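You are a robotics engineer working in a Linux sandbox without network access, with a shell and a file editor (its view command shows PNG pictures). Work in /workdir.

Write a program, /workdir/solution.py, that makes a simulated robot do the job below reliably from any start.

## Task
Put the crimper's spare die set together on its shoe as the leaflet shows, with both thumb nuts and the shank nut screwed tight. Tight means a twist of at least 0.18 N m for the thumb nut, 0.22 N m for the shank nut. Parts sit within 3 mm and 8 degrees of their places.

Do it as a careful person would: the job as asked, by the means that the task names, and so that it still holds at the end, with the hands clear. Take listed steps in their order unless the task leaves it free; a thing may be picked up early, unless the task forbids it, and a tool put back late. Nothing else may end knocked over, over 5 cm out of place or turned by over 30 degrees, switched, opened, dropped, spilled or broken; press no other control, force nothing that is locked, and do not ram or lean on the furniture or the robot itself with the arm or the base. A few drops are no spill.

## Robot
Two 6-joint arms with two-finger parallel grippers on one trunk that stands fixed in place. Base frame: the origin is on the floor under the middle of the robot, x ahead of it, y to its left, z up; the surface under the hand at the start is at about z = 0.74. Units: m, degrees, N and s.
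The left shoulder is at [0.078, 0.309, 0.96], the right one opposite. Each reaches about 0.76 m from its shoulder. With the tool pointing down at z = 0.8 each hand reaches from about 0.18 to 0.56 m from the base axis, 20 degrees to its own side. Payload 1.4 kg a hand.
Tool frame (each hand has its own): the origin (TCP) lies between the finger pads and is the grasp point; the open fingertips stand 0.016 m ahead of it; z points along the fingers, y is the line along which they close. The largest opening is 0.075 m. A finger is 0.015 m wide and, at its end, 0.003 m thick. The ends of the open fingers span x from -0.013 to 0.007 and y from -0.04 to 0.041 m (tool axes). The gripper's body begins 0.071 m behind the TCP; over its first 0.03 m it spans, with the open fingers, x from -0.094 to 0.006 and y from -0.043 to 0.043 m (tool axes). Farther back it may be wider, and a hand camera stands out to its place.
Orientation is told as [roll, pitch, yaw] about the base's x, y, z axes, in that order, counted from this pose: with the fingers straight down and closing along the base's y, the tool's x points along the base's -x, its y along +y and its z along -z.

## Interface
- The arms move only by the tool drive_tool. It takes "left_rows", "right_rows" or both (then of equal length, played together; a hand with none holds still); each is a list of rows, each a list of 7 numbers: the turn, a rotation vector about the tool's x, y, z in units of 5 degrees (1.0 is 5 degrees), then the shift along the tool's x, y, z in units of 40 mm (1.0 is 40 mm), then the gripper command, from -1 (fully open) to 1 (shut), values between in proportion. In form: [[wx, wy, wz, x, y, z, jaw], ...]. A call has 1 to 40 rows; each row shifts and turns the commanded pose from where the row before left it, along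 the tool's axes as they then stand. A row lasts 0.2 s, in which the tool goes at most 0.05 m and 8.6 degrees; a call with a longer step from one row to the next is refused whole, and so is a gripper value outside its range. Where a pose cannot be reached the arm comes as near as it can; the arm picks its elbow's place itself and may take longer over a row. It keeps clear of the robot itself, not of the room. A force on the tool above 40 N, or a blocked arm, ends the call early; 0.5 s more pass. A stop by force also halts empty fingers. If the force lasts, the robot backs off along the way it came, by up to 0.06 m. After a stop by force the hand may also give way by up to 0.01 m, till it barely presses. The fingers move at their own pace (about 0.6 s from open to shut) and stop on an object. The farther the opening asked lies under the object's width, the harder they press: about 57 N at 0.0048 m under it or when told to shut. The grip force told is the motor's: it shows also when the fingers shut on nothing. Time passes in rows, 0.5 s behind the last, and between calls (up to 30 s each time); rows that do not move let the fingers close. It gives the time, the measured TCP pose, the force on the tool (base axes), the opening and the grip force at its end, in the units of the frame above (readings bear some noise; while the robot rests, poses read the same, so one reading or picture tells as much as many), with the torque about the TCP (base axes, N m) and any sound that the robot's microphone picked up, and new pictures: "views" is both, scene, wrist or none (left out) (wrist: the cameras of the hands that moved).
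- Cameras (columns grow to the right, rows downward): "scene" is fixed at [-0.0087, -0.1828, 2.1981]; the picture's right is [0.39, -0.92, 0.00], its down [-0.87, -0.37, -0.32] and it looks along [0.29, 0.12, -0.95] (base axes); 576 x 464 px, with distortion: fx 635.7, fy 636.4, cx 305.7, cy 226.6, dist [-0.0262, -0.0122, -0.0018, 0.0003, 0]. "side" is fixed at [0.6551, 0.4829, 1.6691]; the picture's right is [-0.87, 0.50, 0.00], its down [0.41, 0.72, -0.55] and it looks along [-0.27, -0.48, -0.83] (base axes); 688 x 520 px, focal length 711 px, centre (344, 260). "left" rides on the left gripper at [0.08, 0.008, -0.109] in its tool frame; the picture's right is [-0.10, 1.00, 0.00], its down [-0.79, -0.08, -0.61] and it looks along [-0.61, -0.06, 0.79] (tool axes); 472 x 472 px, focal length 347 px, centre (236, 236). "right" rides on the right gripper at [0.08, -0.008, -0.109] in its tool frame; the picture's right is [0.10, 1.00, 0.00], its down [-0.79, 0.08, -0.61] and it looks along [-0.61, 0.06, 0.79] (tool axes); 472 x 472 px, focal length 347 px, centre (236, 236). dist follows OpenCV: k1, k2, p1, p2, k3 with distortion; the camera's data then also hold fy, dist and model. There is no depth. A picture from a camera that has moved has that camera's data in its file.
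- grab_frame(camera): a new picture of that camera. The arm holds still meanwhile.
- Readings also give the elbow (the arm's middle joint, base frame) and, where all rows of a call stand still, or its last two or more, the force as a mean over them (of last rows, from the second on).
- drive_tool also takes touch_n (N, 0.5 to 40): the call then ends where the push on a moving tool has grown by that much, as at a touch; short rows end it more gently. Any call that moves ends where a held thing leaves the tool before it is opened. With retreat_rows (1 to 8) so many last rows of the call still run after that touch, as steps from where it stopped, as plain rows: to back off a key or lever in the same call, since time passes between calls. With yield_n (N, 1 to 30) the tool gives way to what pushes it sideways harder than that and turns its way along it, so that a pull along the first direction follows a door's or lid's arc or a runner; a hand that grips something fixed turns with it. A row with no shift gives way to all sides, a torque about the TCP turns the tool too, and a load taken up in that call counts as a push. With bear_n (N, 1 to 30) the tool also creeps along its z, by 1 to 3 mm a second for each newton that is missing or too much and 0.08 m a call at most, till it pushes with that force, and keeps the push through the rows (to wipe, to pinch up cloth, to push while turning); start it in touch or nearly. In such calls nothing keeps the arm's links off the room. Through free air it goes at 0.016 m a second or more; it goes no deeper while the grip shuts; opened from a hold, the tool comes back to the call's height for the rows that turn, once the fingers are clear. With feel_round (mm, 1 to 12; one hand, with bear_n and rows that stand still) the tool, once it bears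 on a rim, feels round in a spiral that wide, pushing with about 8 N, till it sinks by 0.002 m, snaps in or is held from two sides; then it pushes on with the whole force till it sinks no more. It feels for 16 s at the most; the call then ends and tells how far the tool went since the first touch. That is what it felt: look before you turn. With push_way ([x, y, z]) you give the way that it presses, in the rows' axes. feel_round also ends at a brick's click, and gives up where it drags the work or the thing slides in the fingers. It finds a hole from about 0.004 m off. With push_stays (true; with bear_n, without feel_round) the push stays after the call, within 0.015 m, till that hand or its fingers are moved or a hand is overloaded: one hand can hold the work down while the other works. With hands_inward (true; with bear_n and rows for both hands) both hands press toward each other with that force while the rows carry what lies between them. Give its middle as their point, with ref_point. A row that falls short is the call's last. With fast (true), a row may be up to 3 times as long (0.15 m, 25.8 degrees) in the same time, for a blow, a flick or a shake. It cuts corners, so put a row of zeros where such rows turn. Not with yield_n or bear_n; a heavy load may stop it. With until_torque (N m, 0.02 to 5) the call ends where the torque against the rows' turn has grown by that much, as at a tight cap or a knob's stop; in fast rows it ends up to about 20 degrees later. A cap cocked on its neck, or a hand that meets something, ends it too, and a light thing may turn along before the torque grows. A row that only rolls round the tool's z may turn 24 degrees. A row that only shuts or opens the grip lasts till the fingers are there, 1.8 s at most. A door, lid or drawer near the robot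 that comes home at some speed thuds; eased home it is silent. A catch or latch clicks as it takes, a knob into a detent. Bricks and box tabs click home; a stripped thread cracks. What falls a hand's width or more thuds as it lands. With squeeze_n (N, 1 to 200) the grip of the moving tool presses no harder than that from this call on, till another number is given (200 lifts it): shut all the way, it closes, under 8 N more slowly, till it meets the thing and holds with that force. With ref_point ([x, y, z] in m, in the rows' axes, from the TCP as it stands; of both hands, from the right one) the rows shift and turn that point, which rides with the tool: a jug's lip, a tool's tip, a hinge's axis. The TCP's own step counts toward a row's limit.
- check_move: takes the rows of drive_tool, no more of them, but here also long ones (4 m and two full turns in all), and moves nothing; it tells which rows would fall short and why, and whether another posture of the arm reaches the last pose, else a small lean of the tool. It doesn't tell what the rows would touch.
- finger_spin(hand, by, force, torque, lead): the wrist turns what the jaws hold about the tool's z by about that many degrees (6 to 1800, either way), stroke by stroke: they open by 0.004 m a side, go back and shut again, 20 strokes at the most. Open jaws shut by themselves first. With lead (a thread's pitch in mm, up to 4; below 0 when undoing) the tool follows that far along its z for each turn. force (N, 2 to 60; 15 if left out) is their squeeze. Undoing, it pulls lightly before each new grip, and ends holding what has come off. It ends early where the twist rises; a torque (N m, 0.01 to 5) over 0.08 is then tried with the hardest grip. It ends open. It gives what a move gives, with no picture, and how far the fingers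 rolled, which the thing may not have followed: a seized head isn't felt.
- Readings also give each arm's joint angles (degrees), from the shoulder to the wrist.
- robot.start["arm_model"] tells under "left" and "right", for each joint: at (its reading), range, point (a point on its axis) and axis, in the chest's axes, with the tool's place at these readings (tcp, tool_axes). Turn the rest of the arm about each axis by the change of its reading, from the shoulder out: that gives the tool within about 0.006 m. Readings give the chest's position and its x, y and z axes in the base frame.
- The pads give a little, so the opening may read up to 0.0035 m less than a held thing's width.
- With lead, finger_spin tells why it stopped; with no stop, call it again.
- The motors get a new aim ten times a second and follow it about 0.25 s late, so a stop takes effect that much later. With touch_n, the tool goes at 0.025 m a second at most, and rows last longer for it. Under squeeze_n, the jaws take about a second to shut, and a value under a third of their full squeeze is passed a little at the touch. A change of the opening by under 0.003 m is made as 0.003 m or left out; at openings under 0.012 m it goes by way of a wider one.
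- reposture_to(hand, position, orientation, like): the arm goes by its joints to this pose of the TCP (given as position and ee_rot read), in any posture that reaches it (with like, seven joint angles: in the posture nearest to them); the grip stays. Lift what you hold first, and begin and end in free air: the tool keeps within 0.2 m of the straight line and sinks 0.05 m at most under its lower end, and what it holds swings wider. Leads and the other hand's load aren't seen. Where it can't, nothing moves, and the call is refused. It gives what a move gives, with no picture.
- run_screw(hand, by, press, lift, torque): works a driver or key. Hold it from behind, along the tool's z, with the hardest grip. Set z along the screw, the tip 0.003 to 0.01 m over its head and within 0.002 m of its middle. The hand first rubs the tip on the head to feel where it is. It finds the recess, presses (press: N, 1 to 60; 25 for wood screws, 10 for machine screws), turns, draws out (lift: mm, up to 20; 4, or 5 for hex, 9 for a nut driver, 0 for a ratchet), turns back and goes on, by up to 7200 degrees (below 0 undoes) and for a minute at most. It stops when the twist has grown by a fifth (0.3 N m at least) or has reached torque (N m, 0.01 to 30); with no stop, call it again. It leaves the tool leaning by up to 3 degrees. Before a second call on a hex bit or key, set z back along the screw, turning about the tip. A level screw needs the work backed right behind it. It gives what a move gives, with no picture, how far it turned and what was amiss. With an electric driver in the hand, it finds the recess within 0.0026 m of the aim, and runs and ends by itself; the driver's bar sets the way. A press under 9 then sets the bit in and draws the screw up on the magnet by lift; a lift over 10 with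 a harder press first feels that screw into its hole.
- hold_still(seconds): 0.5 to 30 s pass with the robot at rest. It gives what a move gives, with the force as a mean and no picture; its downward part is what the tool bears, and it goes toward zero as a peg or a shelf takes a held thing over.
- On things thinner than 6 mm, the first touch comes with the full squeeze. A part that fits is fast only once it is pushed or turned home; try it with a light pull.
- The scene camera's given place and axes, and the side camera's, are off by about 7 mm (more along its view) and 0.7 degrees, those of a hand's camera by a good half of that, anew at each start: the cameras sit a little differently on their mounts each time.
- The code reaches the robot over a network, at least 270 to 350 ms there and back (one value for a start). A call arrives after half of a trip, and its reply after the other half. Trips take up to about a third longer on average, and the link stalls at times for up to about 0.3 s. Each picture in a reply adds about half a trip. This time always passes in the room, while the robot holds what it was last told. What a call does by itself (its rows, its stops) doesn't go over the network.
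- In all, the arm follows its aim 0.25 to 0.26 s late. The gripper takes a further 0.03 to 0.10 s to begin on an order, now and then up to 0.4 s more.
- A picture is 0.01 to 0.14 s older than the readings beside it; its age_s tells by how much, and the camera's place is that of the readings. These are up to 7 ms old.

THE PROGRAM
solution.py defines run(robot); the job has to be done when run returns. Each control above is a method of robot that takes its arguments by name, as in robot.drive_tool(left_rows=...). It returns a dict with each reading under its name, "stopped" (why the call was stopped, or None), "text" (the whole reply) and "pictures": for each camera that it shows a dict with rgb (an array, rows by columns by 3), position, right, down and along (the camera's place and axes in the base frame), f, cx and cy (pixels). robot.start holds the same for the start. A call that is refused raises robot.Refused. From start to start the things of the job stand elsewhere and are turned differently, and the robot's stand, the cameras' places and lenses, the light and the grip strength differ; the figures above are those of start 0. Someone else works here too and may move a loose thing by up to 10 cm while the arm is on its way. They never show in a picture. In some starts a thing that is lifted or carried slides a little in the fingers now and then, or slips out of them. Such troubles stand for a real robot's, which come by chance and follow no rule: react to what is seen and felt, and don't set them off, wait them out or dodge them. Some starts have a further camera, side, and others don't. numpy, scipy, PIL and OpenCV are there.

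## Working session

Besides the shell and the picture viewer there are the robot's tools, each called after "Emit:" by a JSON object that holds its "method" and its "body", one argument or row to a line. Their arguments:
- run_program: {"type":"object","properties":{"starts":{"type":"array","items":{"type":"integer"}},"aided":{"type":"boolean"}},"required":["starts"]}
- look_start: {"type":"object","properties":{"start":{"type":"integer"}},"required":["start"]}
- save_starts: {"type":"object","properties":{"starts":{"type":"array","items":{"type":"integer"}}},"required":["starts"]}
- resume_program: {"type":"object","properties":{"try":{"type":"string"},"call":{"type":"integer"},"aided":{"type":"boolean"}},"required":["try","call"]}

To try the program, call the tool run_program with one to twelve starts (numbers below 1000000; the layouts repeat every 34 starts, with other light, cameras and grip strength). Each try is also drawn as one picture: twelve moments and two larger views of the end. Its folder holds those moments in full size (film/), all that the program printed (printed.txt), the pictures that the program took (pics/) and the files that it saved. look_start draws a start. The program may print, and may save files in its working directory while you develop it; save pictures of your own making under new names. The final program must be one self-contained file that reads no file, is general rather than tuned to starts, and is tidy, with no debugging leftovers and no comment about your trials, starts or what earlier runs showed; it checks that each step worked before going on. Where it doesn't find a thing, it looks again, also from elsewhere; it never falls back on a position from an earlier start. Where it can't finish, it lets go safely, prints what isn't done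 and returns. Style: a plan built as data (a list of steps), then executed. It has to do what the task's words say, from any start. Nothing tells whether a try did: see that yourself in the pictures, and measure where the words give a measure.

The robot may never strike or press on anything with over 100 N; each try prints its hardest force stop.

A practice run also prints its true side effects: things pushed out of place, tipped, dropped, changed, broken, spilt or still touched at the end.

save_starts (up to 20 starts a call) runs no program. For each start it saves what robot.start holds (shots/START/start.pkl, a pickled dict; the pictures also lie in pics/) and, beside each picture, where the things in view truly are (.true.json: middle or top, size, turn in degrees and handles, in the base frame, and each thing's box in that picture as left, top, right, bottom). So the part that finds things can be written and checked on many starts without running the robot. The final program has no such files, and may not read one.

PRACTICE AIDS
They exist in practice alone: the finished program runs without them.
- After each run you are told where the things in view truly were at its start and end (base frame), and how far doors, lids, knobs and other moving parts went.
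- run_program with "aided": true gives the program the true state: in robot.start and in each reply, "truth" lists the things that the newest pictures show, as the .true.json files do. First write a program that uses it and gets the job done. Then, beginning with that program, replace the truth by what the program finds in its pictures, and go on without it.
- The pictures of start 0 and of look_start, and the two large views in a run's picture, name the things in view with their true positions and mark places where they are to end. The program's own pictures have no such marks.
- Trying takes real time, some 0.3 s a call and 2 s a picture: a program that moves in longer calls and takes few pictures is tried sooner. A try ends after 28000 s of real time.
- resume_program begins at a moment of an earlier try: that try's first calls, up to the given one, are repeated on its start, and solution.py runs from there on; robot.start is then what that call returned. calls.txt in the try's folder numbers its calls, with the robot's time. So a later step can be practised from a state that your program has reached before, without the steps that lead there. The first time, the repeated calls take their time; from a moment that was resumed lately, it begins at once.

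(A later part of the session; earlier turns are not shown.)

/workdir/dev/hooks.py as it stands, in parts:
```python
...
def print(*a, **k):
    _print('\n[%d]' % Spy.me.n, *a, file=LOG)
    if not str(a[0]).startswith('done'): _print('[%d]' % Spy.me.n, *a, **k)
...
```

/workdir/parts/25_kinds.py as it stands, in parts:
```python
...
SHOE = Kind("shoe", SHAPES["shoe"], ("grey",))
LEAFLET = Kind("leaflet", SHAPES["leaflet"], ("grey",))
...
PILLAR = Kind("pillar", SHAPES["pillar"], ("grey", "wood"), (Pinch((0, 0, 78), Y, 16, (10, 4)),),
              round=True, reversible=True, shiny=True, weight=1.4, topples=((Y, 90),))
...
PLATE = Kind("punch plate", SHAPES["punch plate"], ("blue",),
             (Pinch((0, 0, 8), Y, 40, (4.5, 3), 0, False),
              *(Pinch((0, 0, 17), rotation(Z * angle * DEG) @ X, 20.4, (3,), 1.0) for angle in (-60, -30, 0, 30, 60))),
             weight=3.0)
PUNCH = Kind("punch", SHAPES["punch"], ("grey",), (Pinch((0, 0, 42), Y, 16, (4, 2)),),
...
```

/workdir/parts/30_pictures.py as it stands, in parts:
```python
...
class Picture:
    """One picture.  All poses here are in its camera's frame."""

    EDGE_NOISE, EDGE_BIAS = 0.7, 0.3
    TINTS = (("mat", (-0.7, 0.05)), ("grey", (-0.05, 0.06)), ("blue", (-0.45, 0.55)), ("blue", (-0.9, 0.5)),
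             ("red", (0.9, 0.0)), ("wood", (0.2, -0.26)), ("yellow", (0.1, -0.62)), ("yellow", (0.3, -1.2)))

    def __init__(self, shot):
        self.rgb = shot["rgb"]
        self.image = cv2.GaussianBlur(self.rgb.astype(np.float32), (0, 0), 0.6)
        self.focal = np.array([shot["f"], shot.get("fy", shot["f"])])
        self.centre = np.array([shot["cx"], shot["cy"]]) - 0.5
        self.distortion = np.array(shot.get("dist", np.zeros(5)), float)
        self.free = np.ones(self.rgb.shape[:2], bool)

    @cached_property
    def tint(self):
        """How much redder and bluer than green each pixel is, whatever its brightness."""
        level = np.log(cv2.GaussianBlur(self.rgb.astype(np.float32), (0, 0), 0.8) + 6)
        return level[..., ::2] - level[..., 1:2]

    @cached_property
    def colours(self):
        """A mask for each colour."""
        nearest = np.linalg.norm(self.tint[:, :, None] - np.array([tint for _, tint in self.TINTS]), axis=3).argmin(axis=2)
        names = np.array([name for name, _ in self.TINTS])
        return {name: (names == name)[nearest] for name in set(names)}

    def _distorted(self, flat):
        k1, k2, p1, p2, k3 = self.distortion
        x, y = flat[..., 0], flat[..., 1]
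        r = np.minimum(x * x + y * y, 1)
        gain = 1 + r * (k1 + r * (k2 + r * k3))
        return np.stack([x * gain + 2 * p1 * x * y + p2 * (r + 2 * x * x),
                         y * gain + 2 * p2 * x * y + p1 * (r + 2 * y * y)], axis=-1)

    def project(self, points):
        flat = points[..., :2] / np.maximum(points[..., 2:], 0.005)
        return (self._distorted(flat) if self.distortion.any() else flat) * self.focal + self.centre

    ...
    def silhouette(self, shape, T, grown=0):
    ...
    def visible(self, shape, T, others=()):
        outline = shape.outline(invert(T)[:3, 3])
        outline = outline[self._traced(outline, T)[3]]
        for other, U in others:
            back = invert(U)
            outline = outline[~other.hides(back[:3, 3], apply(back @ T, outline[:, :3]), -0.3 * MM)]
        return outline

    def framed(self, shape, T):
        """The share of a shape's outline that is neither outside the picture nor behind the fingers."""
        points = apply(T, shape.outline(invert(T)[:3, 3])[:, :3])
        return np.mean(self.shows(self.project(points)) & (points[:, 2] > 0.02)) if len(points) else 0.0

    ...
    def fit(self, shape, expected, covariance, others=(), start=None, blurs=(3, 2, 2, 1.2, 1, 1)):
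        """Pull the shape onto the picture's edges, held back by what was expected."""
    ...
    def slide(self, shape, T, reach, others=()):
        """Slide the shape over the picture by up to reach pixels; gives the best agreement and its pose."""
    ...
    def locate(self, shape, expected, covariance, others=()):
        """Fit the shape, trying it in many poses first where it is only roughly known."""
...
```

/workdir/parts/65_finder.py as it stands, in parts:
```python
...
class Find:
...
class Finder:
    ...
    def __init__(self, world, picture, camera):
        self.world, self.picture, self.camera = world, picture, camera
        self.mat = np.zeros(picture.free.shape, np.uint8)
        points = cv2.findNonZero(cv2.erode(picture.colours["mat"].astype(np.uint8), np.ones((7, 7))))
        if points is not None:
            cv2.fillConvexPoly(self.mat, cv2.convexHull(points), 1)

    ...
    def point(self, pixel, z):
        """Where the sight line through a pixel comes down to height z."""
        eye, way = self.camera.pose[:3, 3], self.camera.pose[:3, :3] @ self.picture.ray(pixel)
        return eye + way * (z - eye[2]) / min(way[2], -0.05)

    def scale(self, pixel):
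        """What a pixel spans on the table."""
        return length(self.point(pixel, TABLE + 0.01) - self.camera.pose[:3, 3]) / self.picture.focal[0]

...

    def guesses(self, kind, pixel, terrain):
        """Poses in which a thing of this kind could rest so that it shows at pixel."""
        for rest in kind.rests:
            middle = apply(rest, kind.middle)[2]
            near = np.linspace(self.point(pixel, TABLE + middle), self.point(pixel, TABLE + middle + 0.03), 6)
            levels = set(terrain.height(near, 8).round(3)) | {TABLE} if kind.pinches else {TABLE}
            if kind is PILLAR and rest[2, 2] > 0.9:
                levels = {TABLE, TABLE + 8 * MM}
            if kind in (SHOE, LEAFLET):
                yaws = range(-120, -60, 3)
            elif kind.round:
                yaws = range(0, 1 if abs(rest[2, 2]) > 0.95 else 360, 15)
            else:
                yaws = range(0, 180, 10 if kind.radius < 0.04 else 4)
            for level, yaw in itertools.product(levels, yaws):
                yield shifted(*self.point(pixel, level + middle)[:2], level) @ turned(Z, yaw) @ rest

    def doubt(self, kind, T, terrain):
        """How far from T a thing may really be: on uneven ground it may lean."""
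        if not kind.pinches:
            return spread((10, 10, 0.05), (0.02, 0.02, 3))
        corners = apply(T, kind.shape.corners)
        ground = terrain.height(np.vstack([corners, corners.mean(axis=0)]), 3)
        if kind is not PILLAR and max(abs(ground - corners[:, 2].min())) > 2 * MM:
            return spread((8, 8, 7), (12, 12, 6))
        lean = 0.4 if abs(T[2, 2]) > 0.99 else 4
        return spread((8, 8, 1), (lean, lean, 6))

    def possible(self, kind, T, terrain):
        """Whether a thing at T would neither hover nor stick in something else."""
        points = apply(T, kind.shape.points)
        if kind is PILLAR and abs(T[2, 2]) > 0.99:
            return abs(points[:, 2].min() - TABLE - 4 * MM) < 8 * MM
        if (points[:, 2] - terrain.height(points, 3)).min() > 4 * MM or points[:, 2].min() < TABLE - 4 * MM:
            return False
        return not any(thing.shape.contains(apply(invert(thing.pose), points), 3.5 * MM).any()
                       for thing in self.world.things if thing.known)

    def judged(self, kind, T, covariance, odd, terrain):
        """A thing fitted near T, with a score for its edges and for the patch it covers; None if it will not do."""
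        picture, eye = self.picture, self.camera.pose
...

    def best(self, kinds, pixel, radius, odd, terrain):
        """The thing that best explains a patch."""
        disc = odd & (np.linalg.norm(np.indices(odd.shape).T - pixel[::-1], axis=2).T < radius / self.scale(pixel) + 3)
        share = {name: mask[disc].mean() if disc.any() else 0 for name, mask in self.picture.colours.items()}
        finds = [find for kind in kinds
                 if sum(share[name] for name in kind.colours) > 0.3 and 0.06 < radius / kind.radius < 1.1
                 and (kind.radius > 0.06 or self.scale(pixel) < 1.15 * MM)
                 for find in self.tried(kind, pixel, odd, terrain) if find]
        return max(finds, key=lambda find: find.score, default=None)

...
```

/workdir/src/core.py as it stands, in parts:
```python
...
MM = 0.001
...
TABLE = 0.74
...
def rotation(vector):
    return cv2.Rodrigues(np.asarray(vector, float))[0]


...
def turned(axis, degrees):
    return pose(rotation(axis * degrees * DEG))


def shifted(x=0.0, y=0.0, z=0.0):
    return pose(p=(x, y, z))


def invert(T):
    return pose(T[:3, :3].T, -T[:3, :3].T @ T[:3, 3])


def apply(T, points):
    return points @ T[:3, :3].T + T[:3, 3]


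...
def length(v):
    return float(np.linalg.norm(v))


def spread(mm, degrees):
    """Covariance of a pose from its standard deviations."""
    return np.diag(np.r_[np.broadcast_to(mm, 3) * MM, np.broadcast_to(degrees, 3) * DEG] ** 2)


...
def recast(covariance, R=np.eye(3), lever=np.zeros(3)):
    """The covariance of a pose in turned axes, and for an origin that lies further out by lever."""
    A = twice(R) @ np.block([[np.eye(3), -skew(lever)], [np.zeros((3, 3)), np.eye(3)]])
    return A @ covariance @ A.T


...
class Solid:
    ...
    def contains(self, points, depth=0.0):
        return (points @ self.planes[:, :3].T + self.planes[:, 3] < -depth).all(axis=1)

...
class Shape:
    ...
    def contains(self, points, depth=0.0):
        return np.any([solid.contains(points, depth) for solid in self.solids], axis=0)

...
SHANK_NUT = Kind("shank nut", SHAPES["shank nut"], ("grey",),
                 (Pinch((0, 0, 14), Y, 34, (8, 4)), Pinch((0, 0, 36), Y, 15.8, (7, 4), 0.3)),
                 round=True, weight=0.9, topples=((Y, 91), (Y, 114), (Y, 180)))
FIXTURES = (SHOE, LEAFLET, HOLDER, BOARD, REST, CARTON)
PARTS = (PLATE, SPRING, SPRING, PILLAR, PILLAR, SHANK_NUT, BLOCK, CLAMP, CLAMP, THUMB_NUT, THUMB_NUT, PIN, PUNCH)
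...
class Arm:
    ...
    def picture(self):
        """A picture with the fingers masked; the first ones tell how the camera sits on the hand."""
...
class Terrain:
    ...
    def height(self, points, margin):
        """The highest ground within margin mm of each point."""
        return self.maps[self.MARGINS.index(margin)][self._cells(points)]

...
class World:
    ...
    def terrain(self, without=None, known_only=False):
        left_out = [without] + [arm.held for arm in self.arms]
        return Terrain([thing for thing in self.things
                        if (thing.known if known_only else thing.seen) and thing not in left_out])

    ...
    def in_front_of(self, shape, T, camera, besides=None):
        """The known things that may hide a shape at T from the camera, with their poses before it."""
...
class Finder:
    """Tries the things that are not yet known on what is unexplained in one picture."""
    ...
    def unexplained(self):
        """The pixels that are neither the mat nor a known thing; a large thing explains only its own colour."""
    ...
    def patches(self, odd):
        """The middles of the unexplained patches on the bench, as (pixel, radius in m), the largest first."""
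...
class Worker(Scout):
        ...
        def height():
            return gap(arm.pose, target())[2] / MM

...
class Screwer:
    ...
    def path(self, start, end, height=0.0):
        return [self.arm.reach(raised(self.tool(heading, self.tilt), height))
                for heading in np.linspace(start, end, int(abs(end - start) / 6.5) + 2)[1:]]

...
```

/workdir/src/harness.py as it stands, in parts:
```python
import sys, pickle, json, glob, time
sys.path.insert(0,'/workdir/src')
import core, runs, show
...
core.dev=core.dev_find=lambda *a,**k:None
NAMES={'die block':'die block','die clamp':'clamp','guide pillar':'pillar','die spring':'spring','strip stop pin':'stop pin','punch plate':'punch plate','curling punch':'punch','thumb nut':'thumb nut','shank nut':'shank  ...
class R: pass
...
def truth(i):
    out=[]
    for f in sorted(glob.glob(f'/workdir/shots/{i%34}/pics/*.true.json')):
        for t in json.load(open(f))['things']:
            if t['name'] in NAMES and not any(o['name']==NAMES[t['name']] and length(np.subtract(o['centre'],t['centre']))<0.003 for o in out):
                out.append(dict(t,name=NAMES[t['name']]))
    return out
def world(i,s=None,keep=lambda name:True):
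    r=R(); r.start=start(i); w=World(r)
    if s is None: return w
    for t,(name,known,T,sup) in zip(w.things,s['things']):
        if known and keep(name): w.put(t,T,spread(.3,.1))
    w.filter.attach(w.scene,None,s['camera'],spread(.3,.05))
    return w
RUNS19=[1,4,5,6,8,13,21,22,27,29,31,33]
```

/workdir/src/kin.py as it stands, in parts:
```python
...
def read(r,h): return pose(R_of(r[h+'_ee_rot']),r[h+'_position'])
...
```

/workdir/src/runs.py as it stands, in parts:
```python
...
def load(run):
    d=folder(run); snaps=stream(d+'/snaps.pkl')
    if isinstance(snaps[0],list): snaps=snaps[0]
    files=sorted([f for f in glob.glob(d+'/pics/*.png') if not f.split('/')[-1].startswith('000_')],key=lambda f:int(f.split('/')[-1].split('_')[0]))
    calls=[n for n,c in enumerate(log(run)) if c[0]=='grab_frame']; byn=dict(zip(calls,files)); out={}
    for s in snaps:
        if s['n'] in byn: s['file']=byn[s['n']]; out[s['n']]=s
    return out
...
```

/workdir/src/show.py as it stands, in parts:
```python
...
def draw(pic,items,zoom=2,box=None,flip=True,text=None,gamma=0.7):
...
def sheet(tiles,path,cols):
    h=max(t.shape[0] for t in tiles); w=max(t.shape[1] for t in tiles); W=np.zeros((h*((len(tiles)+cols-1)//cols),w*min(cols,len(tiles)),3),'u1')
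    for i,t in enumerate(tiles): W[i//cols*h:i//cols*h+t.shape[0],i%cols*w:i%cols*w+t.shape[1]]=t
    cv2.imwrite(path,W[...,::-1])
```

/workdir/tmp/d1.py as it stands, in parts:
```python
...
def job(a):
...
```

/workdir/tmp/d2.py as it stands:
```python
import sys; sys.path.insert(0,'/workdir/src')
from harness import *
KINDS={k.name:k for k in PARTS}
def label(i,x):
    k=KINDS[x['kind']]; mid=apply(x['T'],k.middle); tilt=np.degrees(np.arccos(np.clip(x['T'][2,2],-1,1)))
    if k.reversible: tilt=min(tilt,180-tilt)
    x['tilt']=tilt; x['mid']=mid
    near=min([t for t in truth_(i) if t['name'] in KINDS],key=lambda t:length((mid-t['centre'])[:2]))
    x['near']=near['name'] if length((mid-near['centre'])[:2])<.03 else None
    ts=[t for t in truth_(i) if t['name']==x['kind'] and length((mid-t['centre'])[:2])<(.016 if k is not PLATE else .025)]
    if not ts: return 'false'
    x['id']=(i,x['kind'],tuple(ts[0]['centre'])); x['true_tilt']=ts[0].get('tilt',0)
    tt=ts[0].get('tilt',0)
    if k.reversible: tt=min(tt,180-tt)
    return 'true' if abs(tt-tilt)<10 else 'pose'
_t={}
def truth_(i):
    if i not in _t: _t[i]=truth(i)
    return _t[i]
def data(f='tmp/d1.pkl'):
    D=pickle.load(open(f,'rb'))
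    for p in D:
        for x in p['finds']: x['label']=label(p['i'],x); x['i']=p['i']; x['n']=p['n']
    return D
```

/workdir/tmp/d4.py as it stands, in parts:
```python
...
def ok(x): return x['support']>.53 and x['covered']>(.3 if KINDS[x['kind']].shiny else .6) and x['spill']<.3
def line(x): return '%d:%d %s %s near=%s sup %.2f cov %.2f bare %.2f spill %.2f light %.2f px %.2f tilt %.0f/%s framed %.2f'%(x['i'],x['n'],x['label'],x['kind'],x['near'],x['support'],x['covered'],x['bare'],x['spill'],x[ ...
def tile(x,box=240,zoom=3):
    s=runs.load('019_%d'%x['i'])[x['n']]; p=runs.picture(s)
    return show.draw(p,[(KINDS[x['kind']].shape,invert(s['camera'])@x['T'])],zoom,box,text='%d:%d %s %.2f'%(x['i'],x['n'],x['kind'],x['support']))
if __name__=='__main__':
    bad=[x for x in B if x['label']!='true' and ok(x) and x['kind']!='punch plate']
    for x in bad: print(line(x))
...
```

View /workdir/tmp/m.png

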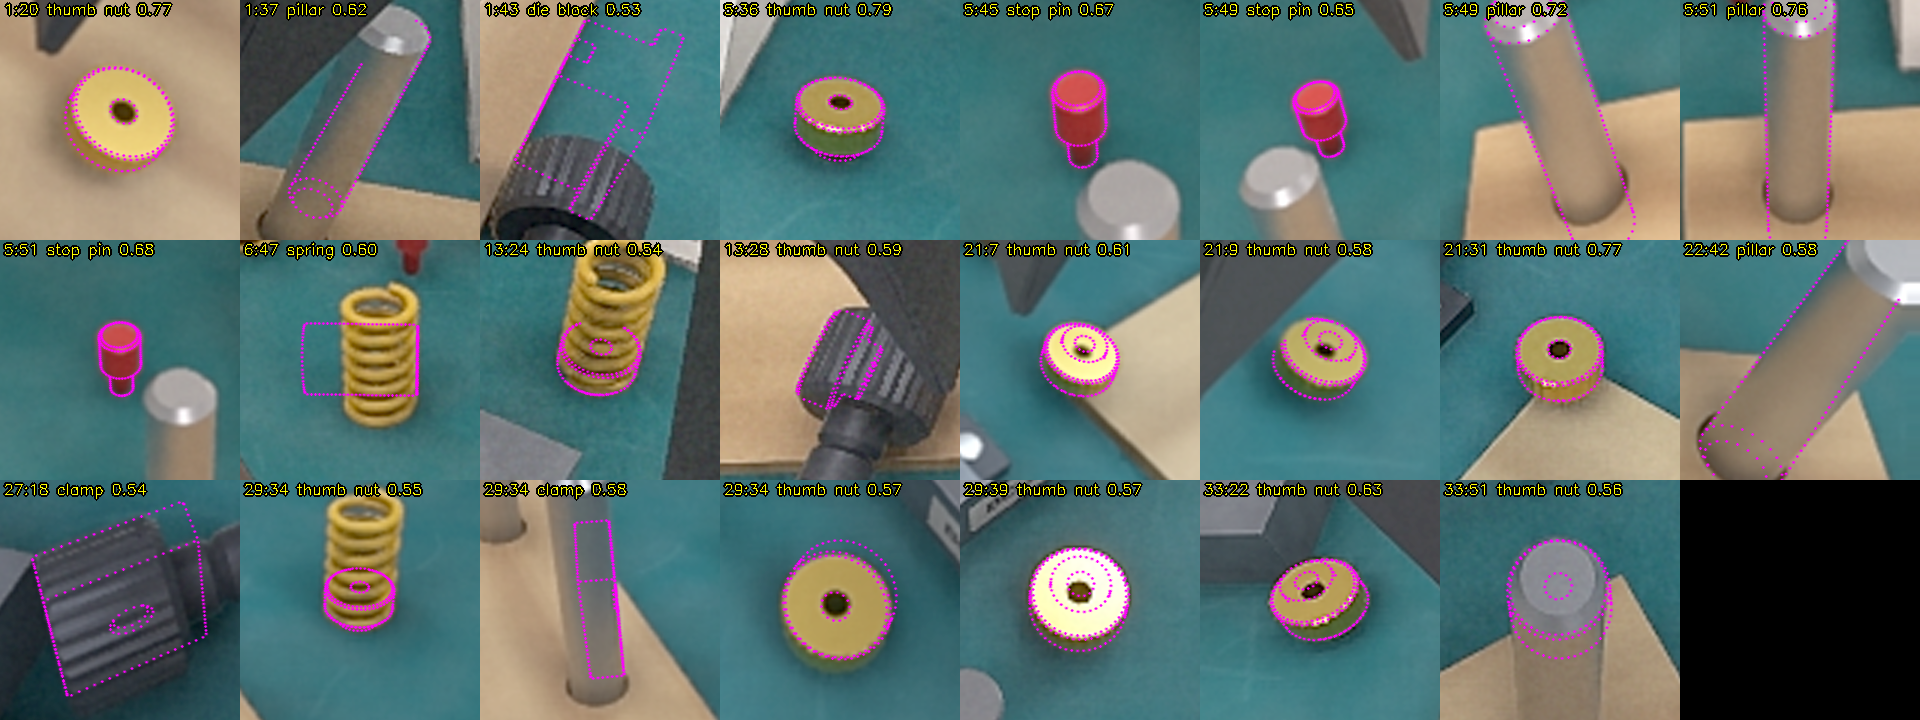

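```bash
cd /workdir && cat >> src/harness.py <<'EOF'
KINDS={k.name:k for k in FIXTURES+PARTS}
_al={}
def aligned(i,run='019'):
    """truth moved into the run's own frame (rigid fit on board, holder)"""
    if (i,run) not in _al:
        S=runs.load('%s_%d'%(run,i)); s=S[max(S)]; tr=truth(i); A=[];B=[]
        for name,known,T,sup in s['things']:
            ts=[t for t in tr if t['name']==name]
            if known and ts and name in('board','holder','rest'): A.append(ts[0]['centre'][:2]); B.append(T[:2,3])
        A,B=np.array(A),np.array(B); a,b=A-A.mean(0),B-B.mean(0)
        th=np.arctan2((a[:,0]*b[:,1]-a[:,1]*b[:,0]).sum(),(a*b).sum()+1e-9); Rm=rotation(Z*th)[:2,:2]
        _al[i,run]=[dict(t,centre=[*(Rm@(t['centre'][:2]-A.mean(0))+B.mean(0)),t['centre'][2]]) for t in tr]
    return _al[i,run]
EOF
sed -i 's/_t\[i\]=truth(i)/_t[i]=aligned(i)/' tmp/d2.py
cat > tmp/d5.py <<'EOF'
import sys; sys.path.insert(0,'/workdir/tmp')
from d2 import *
D=data(sys.argv[1] if len(sys.argv)>1 else 'tmp/d1.pkl'); B=[max(p['finds'],key=lambda x:x['score']) for p in D if p['finds']]
tiles=[]
for i in RUNS19:
    if i==31: continue
    S=runs.load('019_%d'%i); ns=sorted({p['n'] for p in D if p['i']==i})
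    for t in truth_(i):
        if t['name'] in KINDS and t['name']!='punch plate':
            X_=[x for x in B if x.get('id')==(i,t['name'],tuple(t['centre'])) and x['label']=='true']
            b=max(X_,key=lambda x:x['support'],default=None)
            if b is None or b['support']<.62:
                def off(n):
                    c=apply(invert(S[n]['camera']),np.array(t['centre'])); return length(c[:2]/c[2]-(0,-.3))+2*c[2] if c[2]>0 else 9
                n=min(ns,key=off); s=S[n]; p=runs.picture(s); w=world(i,s); f=Finder(w,p,w.scene); odd=f.unexplained()
                uv=p.project(apply(invert(s['camera']),np.array(t['centre'])))
                im=p.rgb.copy(); im[odd&~cv2.erode(odd.astype('u1'),np.ones((3,3))).astype(bool)]=(255,255,0)
                for q in D:
                    if q['i']==i and q['n']==n: cv2.circle(im,tuple(q['pixel'].tolist()),2,(255,0,0),-1)
                im=cv2.resize(cv2.getRectSubPix(im,(160,160),tuple(np.round(uv)+.5)),None,fx=1.75,fy=1.75)[::-1,::-1].copy()
                cv2.putText(im,'%d:%d %s %s'%(i,n,t['name'],'%.2f'%b['support'] if b else '-'),(3,14),0,.5,(255,255,255),1); tiles.append(im)
show.sheet(tiles,'tmp/m.png',7)
EOF
python tmp/d5.py
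```

```text
(no output)
```

View /workdir/tmp/m.png

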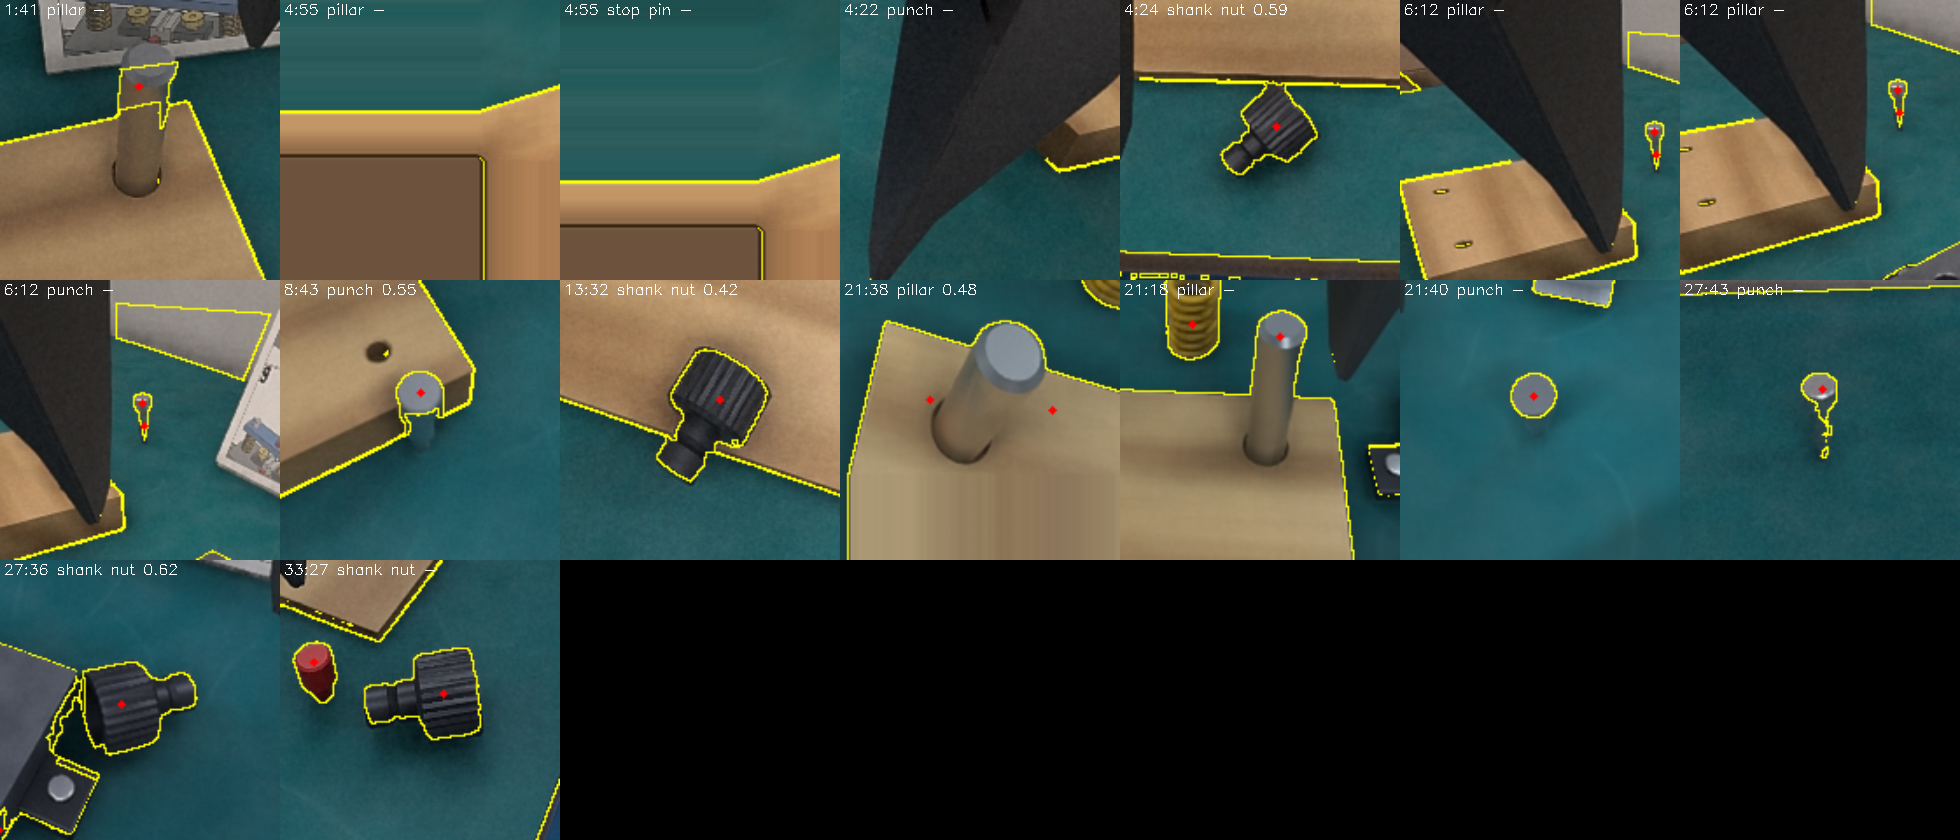

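```bash
cd /workdir && cat > tmp/d6.py <<'EOF'
import sys; sys.path.insert(0,'/workdir/src')
from harness import *
tiles=[]
for i in map(int,sys.argv[1:]):
    S=runs.load('019_%d'%i); s=[s for s in S.values() if s['side']=='scene'][-1]; p=runs.picture(s); w=world(i,s); f=Finder(w,p,w.scene)
    im=p.rgb.copy(); im[p.colours['mat']]//=2; im[(f.mat>0)&~cv2.erode(f.mat,np.ones((3,3))).astype(bool)]=(255,255,0)
    for px,r in f.patches(f.unexplained()): cv2.circle(im,tuple(px.tolist()),2,(255,0,0),-1)
    tiles.append(im)
    print(i,[np.round(p.tint[v-3:v+3,u-3:u+3].mean((0,1)),2) for u,v in [(100,190),(60,180),(150,100),(330,380),(350,330)]])
show.sheet(tiles,'tmp/m.png',3)
EOF
python tmp/d6.py 4 6 5
```

```text
4 [array([-0.53, -0.02], dtype=float32), array([-0.76,  0.3 ], dtype=float32), array([-0.86, -0.  ], dtype=float32), array([ 0.06, -0.01], dtype=float32), array([-0.84,  0.31], dtype=float32)]
6 [array([-0.71,  0.02], dtype=float32), array([-0.41,  0.12], dtype=float32), array([-0.81,  0.02], dtype=float32), array([-0.81,  0.35], dtype=float32), array([-0. , -0.2], dtype=float32)]
5 [array([-0.65,  0.04], dtype=float32), array([-0.61,  0.02], dtype=float32), array([-0.82,  0.05], dtype=float32), array([ 0.04, -0.03], dtype=float32), array([ 0.23, -0.3 ], dtype=float32)]
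```

View /workdir/tmp/m.png

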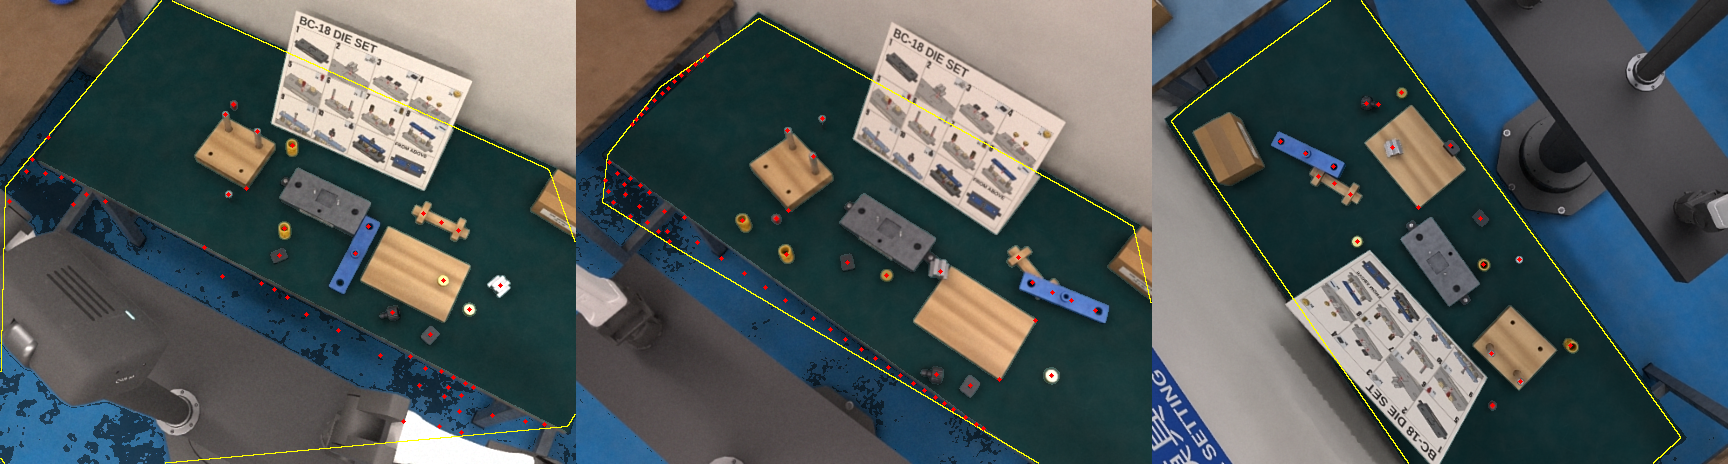

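```bash
cd /workdir && python - <<'EOF'
p='parts/30_pictures.py'; s=open(p).read()
s=s.replace('("blue", (-0.9, 0.5))','("blue", (-0.8, 0.38))')
s=s.replace('''    @cached_property
    def tint(self):''','''    @cached_property
    def halved(self):
        def shrunk(image):
            return cv2.resize(image[:len(image) // 2 * 2, :len(image[0]) // 2 * 2], None, fx=0.5, fy=0.5,
                              interpolation=cv2.INTER_AREA)

        (f, fy), (cx, cy) = self.focal / 2, (self.centre + 0.5) / 2
        picture = Picture(dict(rgb=shrunk(self.rgb), f=f, fy=fy, cx=cx, cy=cy, dist=self.distortion))
        picture.free = shrunk(self.free.astype(np.float32)) > 0.9
        return picture

    @cached_property
    def tint(self):''')
open(p,'w').write(s)
p='parts/25_kinds.py'; s=open(p).read()
s=s.replace("""             weight=3.0)""","""             weight=3.0, topples=((X, 20), (X, -20)))""")
open(p,'w').write(s)
p='parts/65_finder.py'; s=open(p).read()
s=s.replace('''        points = cv2.findNonZero(cv2.erode(picture.colours["mat"].astype(np.uint8), np.ones((7, 7))))
''','''        points = cv2.findNonZero(cv2.erode(picture.colours["mat"].astype(np.uint8), np.ones((9, 9))))
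''')
a=s.index("    def guesses("); b=s.index("    def best(")
s=s[:a]+'''    def guesses(self, kind, pixel, terrain):
        """Poses in which a thing of this kind could rest so that it shows at pixel, and whether that is unusual."""
        for number, rest in enumerate(kind.rests):
            middle, upright = apply(rest, kind.middle)[2], abs(rest[2, 2]) > 0.95
            near = np.linspace(self.point(pixel, TABLE + middle), self.point(pixel, TABLE + middle + 0.03), 6)
            levels = set(terrain.height(near, 8).round(3)) | {TABLE} if kind.pinches else {TABLE}
            if kind is PILLAR and upright or kind is PLATE:
                levels = {TABLE + 6 * MM}
            if kind in (SHOE, LEAFLET):
                yaws = range(-120, -60, 5)
            else:
                yaws = range(0, 180 if not kind.round else 1 if upright else 360, 10)
            for level, yaw in itertools.product(levels, yaws):
                yield shifted(*self.point(pixel, level + middle)[:2], level) @ turned(Z, yaw) @ rest, number

    def doubt(self, kind, T, terrain):
        """How far from T a thing may really be: on uneven ground it may lean."""
        if not kind.pinches:
            return spread((10, 10, 0.05), (0.02, 0.02, 4))
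        if kind is PLATE:
            return recast(spread((8, 8, 6), (10, 5, 5)), T[:3, :3])
        corners = apply(T, kind.shape.corners)
        ground = terrain.height(np.vstack([corners, corners.mean(axis=0)]), 3)
        if kind is not PILLAR and max(abs(ground - corners[:, 2].min())) > 2 * MM:
            return spread((8, 8, 7), (12, 12, 6))
        lean = 0.4 if abs(T[2, 2]) > 0.99 else 4
        return spread((8, 8, 5 if kind is PILLAR else 1), (lean, lean, 6))

    def possible(self, kind, T, terrain):
        """Whether a thing at T would neither hover nor stick in something else."""
        points = apply(T, kind.shape.points)
        lowest = points[:, 2].min() - TABLE
        if kind is PILLAR and abs(T[2, 2]) > 0.99:
            return -6 * MM < lowest < 16 * MM
        hovering = (points[:, 2] - terrain.height(points, 3)).min() > (22 if kind is PLATE else 5) * MM
        return not (hovering or lowest < -6 * MM or any(thing.shape.contains(apply(invert(thing.pose), points), 5 * MM).any()
                                                        for thing in self.world.things if thing.known))

    def judged(self, kind, T, covariance, rough, odd, terrain):
        """A thing fitted near T, with a score for its edges and for the patch it covers; None if it will not do."""
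        picture, eye = self.picture, self.camera.pose
        back = invert(eye)
        prior = (kind.shape, back @ T, recast(covariance, back[:3, :3]), self.world.in_front_of(kind.shape, back @ T, self.camera))
        match = picture.fit(*prior, rough.locate(*prior).T)
        whole = 0.4 if kind.radius > 0.06 else 0.85
        if match.count < 40 or picture.framed(kind.shape, match.T) < whole or not self.possible(kind, eye @ match.T, terrain):
            return None
        pixel = length(apply(match.T, kind.middle)) / picture.focal[0] / MM
        inside = picture.silhouette(kind.shape, match.T) & picture.free
        near = picture.silhouette(kind.shape, match.T, 2)
        around = picture.silhouette(kind.shape, match.T, int(7 / pixel) + 2) & ~near
        own = np.any([picture.colours[name] for name in kind.colours], axis=0)
        covered, bare = (inside & odd & own).sum(), (inside & picture.colours["mat"]).sum()
        edges = (match.support - 0.42) * match.count * min(kind.shape.spacing, 4)
        score = edges + (covered - (0.2 if kind.shiny else 1) * bare) * pixel ** 2 / 15
        return Find(score, kind, T, covariance, match, dict(edges=edges, covered=covered / inside.sum(), bare=bare / inside.sum(), spill=(around & odd).sum() / around.sum(), pixel=pixel, framed=picture.framed(kind.shape, match.T), light=np.median(picture.image[inside][:, 1]) / np.median(picture.image[picture.colours['mat']][:, 1]), own=(inside & own).sum() / inside.sum(), odd=(inside & odd).sum() / inside.sum(), area=inside.sum()))

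    def tried(self, kind, pixel, odd, terrain):
        """The best fits of one kind of thing near a pixel, begun in a picture so small that few guesses will do."""
        rough, size, eye = self.picture, kind.radius / self.scale(pixel), self.camera.pose
        while size > 34:
            rough, size = rough.halved, size / 2
        slid = sorted((rough.slide(kind.shape, invert(eye) @ T, int(0.8 * size) + 3) + (T, number)
                       for T, number in self.guesses(kind, pixel, terrain)), key=lambda entry: -entry[0])
        upright = [entry for entry in slid[3:] if entry[3] == 0]
        for _, moved, guess, number in slid[:3] + upright[:1]:
            place = apply(guess, kind.middle)
            T = shifted(*(self.point(self.picture.project(apply(moved, kind.middle)), place[2]) - place)) @ guess
            doubt = recast(self.doubt(kind, T, terrain), lever=-T[:3, :3] @ kind.middle)
            find = self.judged(kind, T, doubt, rough, odd, terrain)
            if find: find.more['number'] = number
            yield find

'''+s[b:]
open(p,'w').write(s)
EOF
python build.py dev/hooks.py
cat > tmp/d7.py <<'EOF'
import sys; sys.path.insert(0,'/workdir/tmp')
from d1 import *
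from d4 import *
tiles=[]
for a in sys.argv[1:]:
    i,n,kind=a.split(':'); i,n=int(i),int(n); D,t=job((i,n)); print(a,'%.1fs'%t,len(D))
    F=[x for p in D for x in p['finds']]
    for x in F: x['label']=label(i,x); x['i']=i; x['n']=n
    F=sorted([x for x in F if x['near'] and x['near'].replace(' ','').startswith(kind) and (kind!='punch' or x['near']=='punch')],key=lambda x:-x['score'])[:4]
    for x in F: print('  ',line(x),'score %.0f'%x['score']); tiles.append(tile(x))
show.sheet(tiles,'tmp/m.png',8)
EOF
python tmp/d7.py 33:27:shank 13:32:shank 4:24:shank 21:40:punch 27:43:punch 8:43:punch 1:41:pillar
```

```text
Traceback (most recent call last):
  File "/workdir/tmp/d7.py", line 3, in <module>
    from d4 import *
  File "/workdir/tmp/d4.py", line 3, in <module>
    D=data(sys.argv[1] if len(sys.argv)>1 else 'tmp/d1.pkl'); B=[max(p['finds'],key=lambda x:x['score']) for p in D if p['finds']]
  File "/workdir/tmp/d2.py", line 21, in data
    D=pickle.load(open(f,'rb'))
                  ~~~~^^^^^^^^
FileNotFoundError: [Errno 2] No such file or directory: '33:27:shank'
```

View /workdir/tmp/m.png

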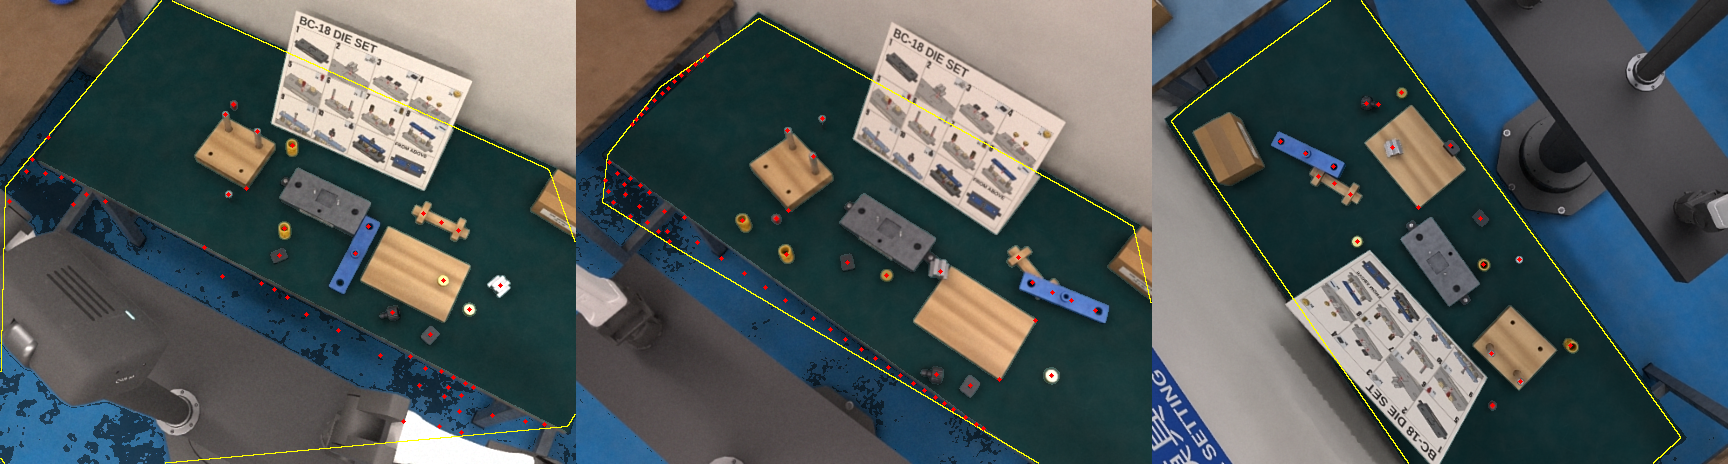

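```bash
cd /workdir && python - <<'EOF'
s=open('tmp/d4.py').read()
l=[x for x in s.split('\n') if x.startswith('D=data')][0]
s=s.replace(l+'\n','').replace("if __name__=='__main__':\n","if __name__=='__main__':\n    "+l+"\n")
open('tmp/d4.py','w').write(s)
EOF
python tmp/d7.py 33:27:shank 13:32:shank 4:24:shank 21:40:punch 27:43:punch 8:43:punch 1:41:pillar
```

```text
33:27:shank 10.3s 12
   33:27 false clamp near=shank nut sup 0.56 cov 0.85 bare 0.15 spill 0.25 light 0.68 px 0.73 tilt 87/None framed 1.00 score 87
   33:27 false clamp near=shank nut sup 0.48 cov 0.83 bare 0.17 spill 0.23 light 0.66 px 0.77 tilt 0/None framed 1.00 score 69
   33:27 false punch near=shank nut sup 0.54 cov 0.98 bare 0.02 spill 0.44 light 0.64 px 0.75 tilt 85/None framed 1.00 score 62
   33:27 false punch near=shank nut sup 0.53 cov 0.98 bare 0.02 spill 0.44 light 0.68 px 0.76 tilt 84/None framed 1.00 score 60
13:32:shank 25.5s 12
   13:32 true shank nut near=shank nut sup 0.70 cov 0.87 bare 0.03 spill 0.02 light 0.54 px 0.68 tilt 92/92 framed 1.00 score 188
   13:32 false punch near=shank nut sup 0.62 cov 0.66 bare 0.00 spill 0.58 light 0.70 px 0.74 tilt 75/None framed 1.00 score 63
   13:32 false punch near=shank nut sup 0.62 cov 0.65 bare 0.00 spill 0.58 light 0.70 px 0.74 tilt 75/None framed 1.00 score 63
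   13:32 false punch near=shank nut sup 0.62 cov 0.66 bare 0.00 spill 0.58 light 0.70 px 0.74 tilt 75/None framed 1.00 score 63
4:24:shank 8.4s 6
   4:24 false thumb nut near=shank nut sup 0.51 cov 1.00 bare 0.00 spill 0.57 light 0.63 px 0.86 tilt 94/None framed 1.00 score 54
   4:24 false thumb nut near=shank nut sup 0.51 cov 1.00 bare 0.00 spill 0.58 light 0.63 px 0.86 tilt 94/None framed 1.00 score 53
   4:24 false thumb nut near=shank nut sup 0.51 cov 1.00 bare 0.00 spill 0.58 light 0.63 px 0.86 tilt 94/None framed 1.00 score 53
   4:24 true shank nut near=shank nut sup 0.50 cov 0.63 bare 0.37 spill 0.23 light 0.58 px 0.82 tilt 116/114 framed 1.00 score 50
21:40:punch 11.4s 6
   21:40 true punch near=punch sup 0.51 cov 0.75 bare 0.25 spill 0.00 light 1.25 px 0.70 tilt 0/0 framed 1.00 score 32
   21:40 true punch near=punch sup 0.51 cov 0.75 bare 0.25 spill 0.00 light 1.25 px 0.70 tilt 0/0 framed 1.00 score 32
   21:40 false pillar near=punch sup 0.20 cov 0.28 bare 0.72 spill 0.00 light 1.04 px 0.61 tilt 0/None framed 1.00 score -40
   21:40 pose punch near=punch sup 0.16 cov 0.76 bare 0.24 spill 0.02 light 1.25 px 0.71 tilt 180/0 framed 1.00 score -44
27:43:punch 2.3s 1
   27:43 true punch near=punch sup 0.57 cov 0.62 bare 0.38 spill 0.00 light 0.87 px 0.87 tilt 0/0 framed 1.00 score 55
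   27:43 true punch near=punch sup 0.57 cov 0.62 bare 0.38 spill 0.00 light 0.87 px 0.87 tilt 0/0 framed 1.00 score 55
   27:43 false clamp near=punch sup 0.38 cov 0.46 bare 0.54 spill 0.04 light 0.83 px 0.90 tilt 86/None framed 1.00 score -15
   27:43 false clamp near=punch sup 0.37 cov 0.45 bare 0.55 spill 0.05 light 0.83 px 0.91 tilt 86/None framed 1.00 score -17
8:43:punch 25.9s 14
   8:43 false clamp near=punch sup 0.76 cov 0.10 bare 0.00 spill 0.10 light 0.81 px 0.67 tilt 68/None framed 1.00 score 60
   8:43 true punch near=punch sup 0.56 cov 0.66 bare 0.31 spill 0.03 light 1.34 px 0.69 tilt 0/0 framed 1.00 score 43
   8:43 true punch near=punch sup 0.56 cov 0.66 bare 0.31 spill 0.03 light 1.34 px 0.69 tilt 0/0 framed 1.00 score 43
   8:43 false thumb nut near=punch sup 0.33 cov 0.49 bare 0.21 spill 0.03 light 1.07 px 0.66 tilt 166/None framed 1.00 score -15
1:41:pillar 13.4s 5
   1:41 true pillar near=pillar sup 0.75 cov 0.43 bare 0.01 spill 0.01 light 1.11 px 0.63 tilt 0/0 framed 1.00 score 112
   1:41 true pillar near=pillar sup 0.77 cov 0.30 bare 0.01 spill 0.01 light 1.18 px 0.63 tilt 0/0 framed 1.00 score 100
   1:41 false die block near=pillar sup 0.43 cov 0.30 bare 0.16 spill 0.01 light 1.12 px 0.70 tilt 90/None framed 1.00 score 35
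   1:41 false punch near=pillar sup 0.34 cov 0.60 bare 0.00 spill 0.12 light 1.17 px 0.67 tilt 0/None framed 1.00 score 7
```

View /workdir/tmp/m.png

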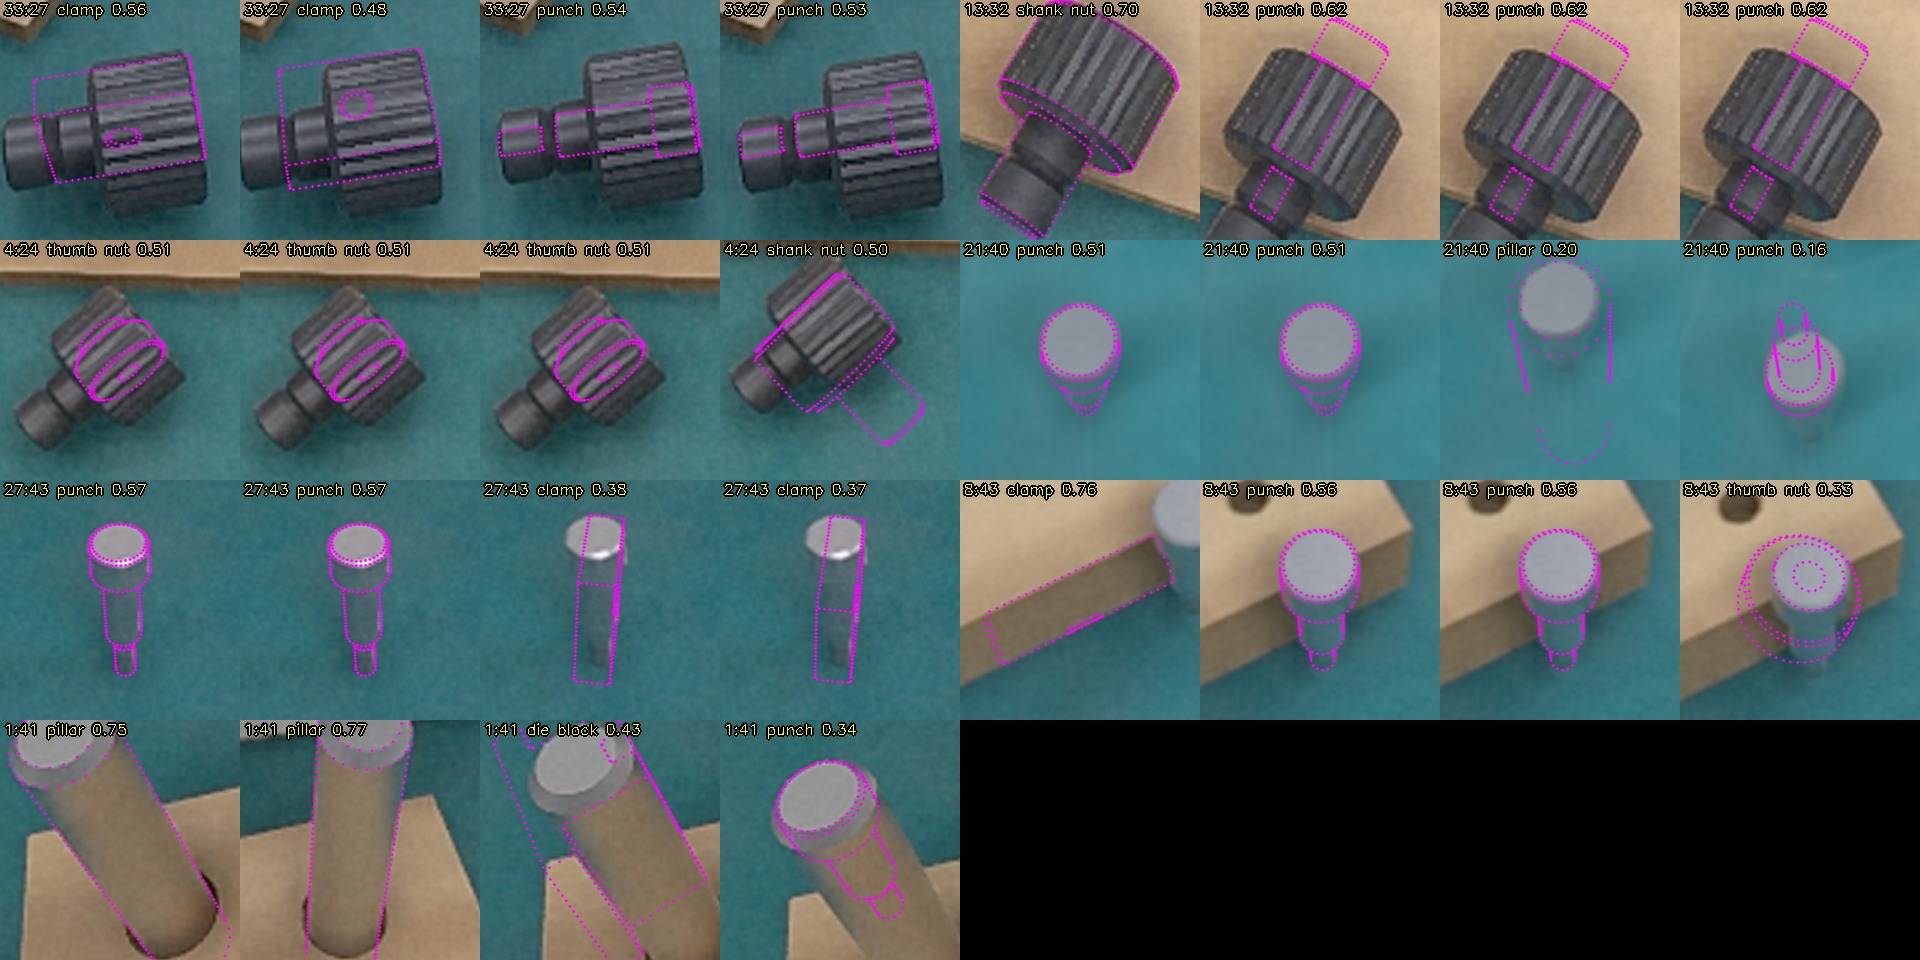

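```bash
cd /workdir && cat > tmp/d8.py <<'EOF'
import sys; sys.path.insert(0,'/workdir/tmp')
from d4 import *
tiles=[]
for i,n in((33,27),(4,24)):
    s=runs.load('019_%d'%i)[n]; w=world(i,s); p=runs.picture(s); f=Finder(w,p,w.scene); odd=f.unexplained(); ter=w.terrain(known_only=True)
    c=np.array([t['centre'] for t in truth_(i) if t['name']=='shank nut'][0]); uv=p.project(apply(invert(s['camera']),c))
    pixel=min(f.patches(odd),key=lambda a:length(a[0]-uv))[0]; kind=SHANK_NUT
    rough,size=p.halved,kind.radius/f.scale(pixel)/2; print(size)
    slid=sorted((rough.slide(kind.shape,invert(s['camera'])@T,int(.8*size)+3)+(T,k) for T,k in f.guesses(kind,pixel,ter)),key=lambda e:-e[0])
    for sc,M,T,k in slid[:8]: tiles.append(show.draw(rough,[(kind.shape,M)],5,240,text='%.2f r%d n%d'%(sc,k,len(rough.visible(kind.shape,M)))))
show.sheet(tiles,'tmp/m.png',8)
EOF
python tmp/d8.py
```

```text
17.969739005061825
15.50678235159614
```

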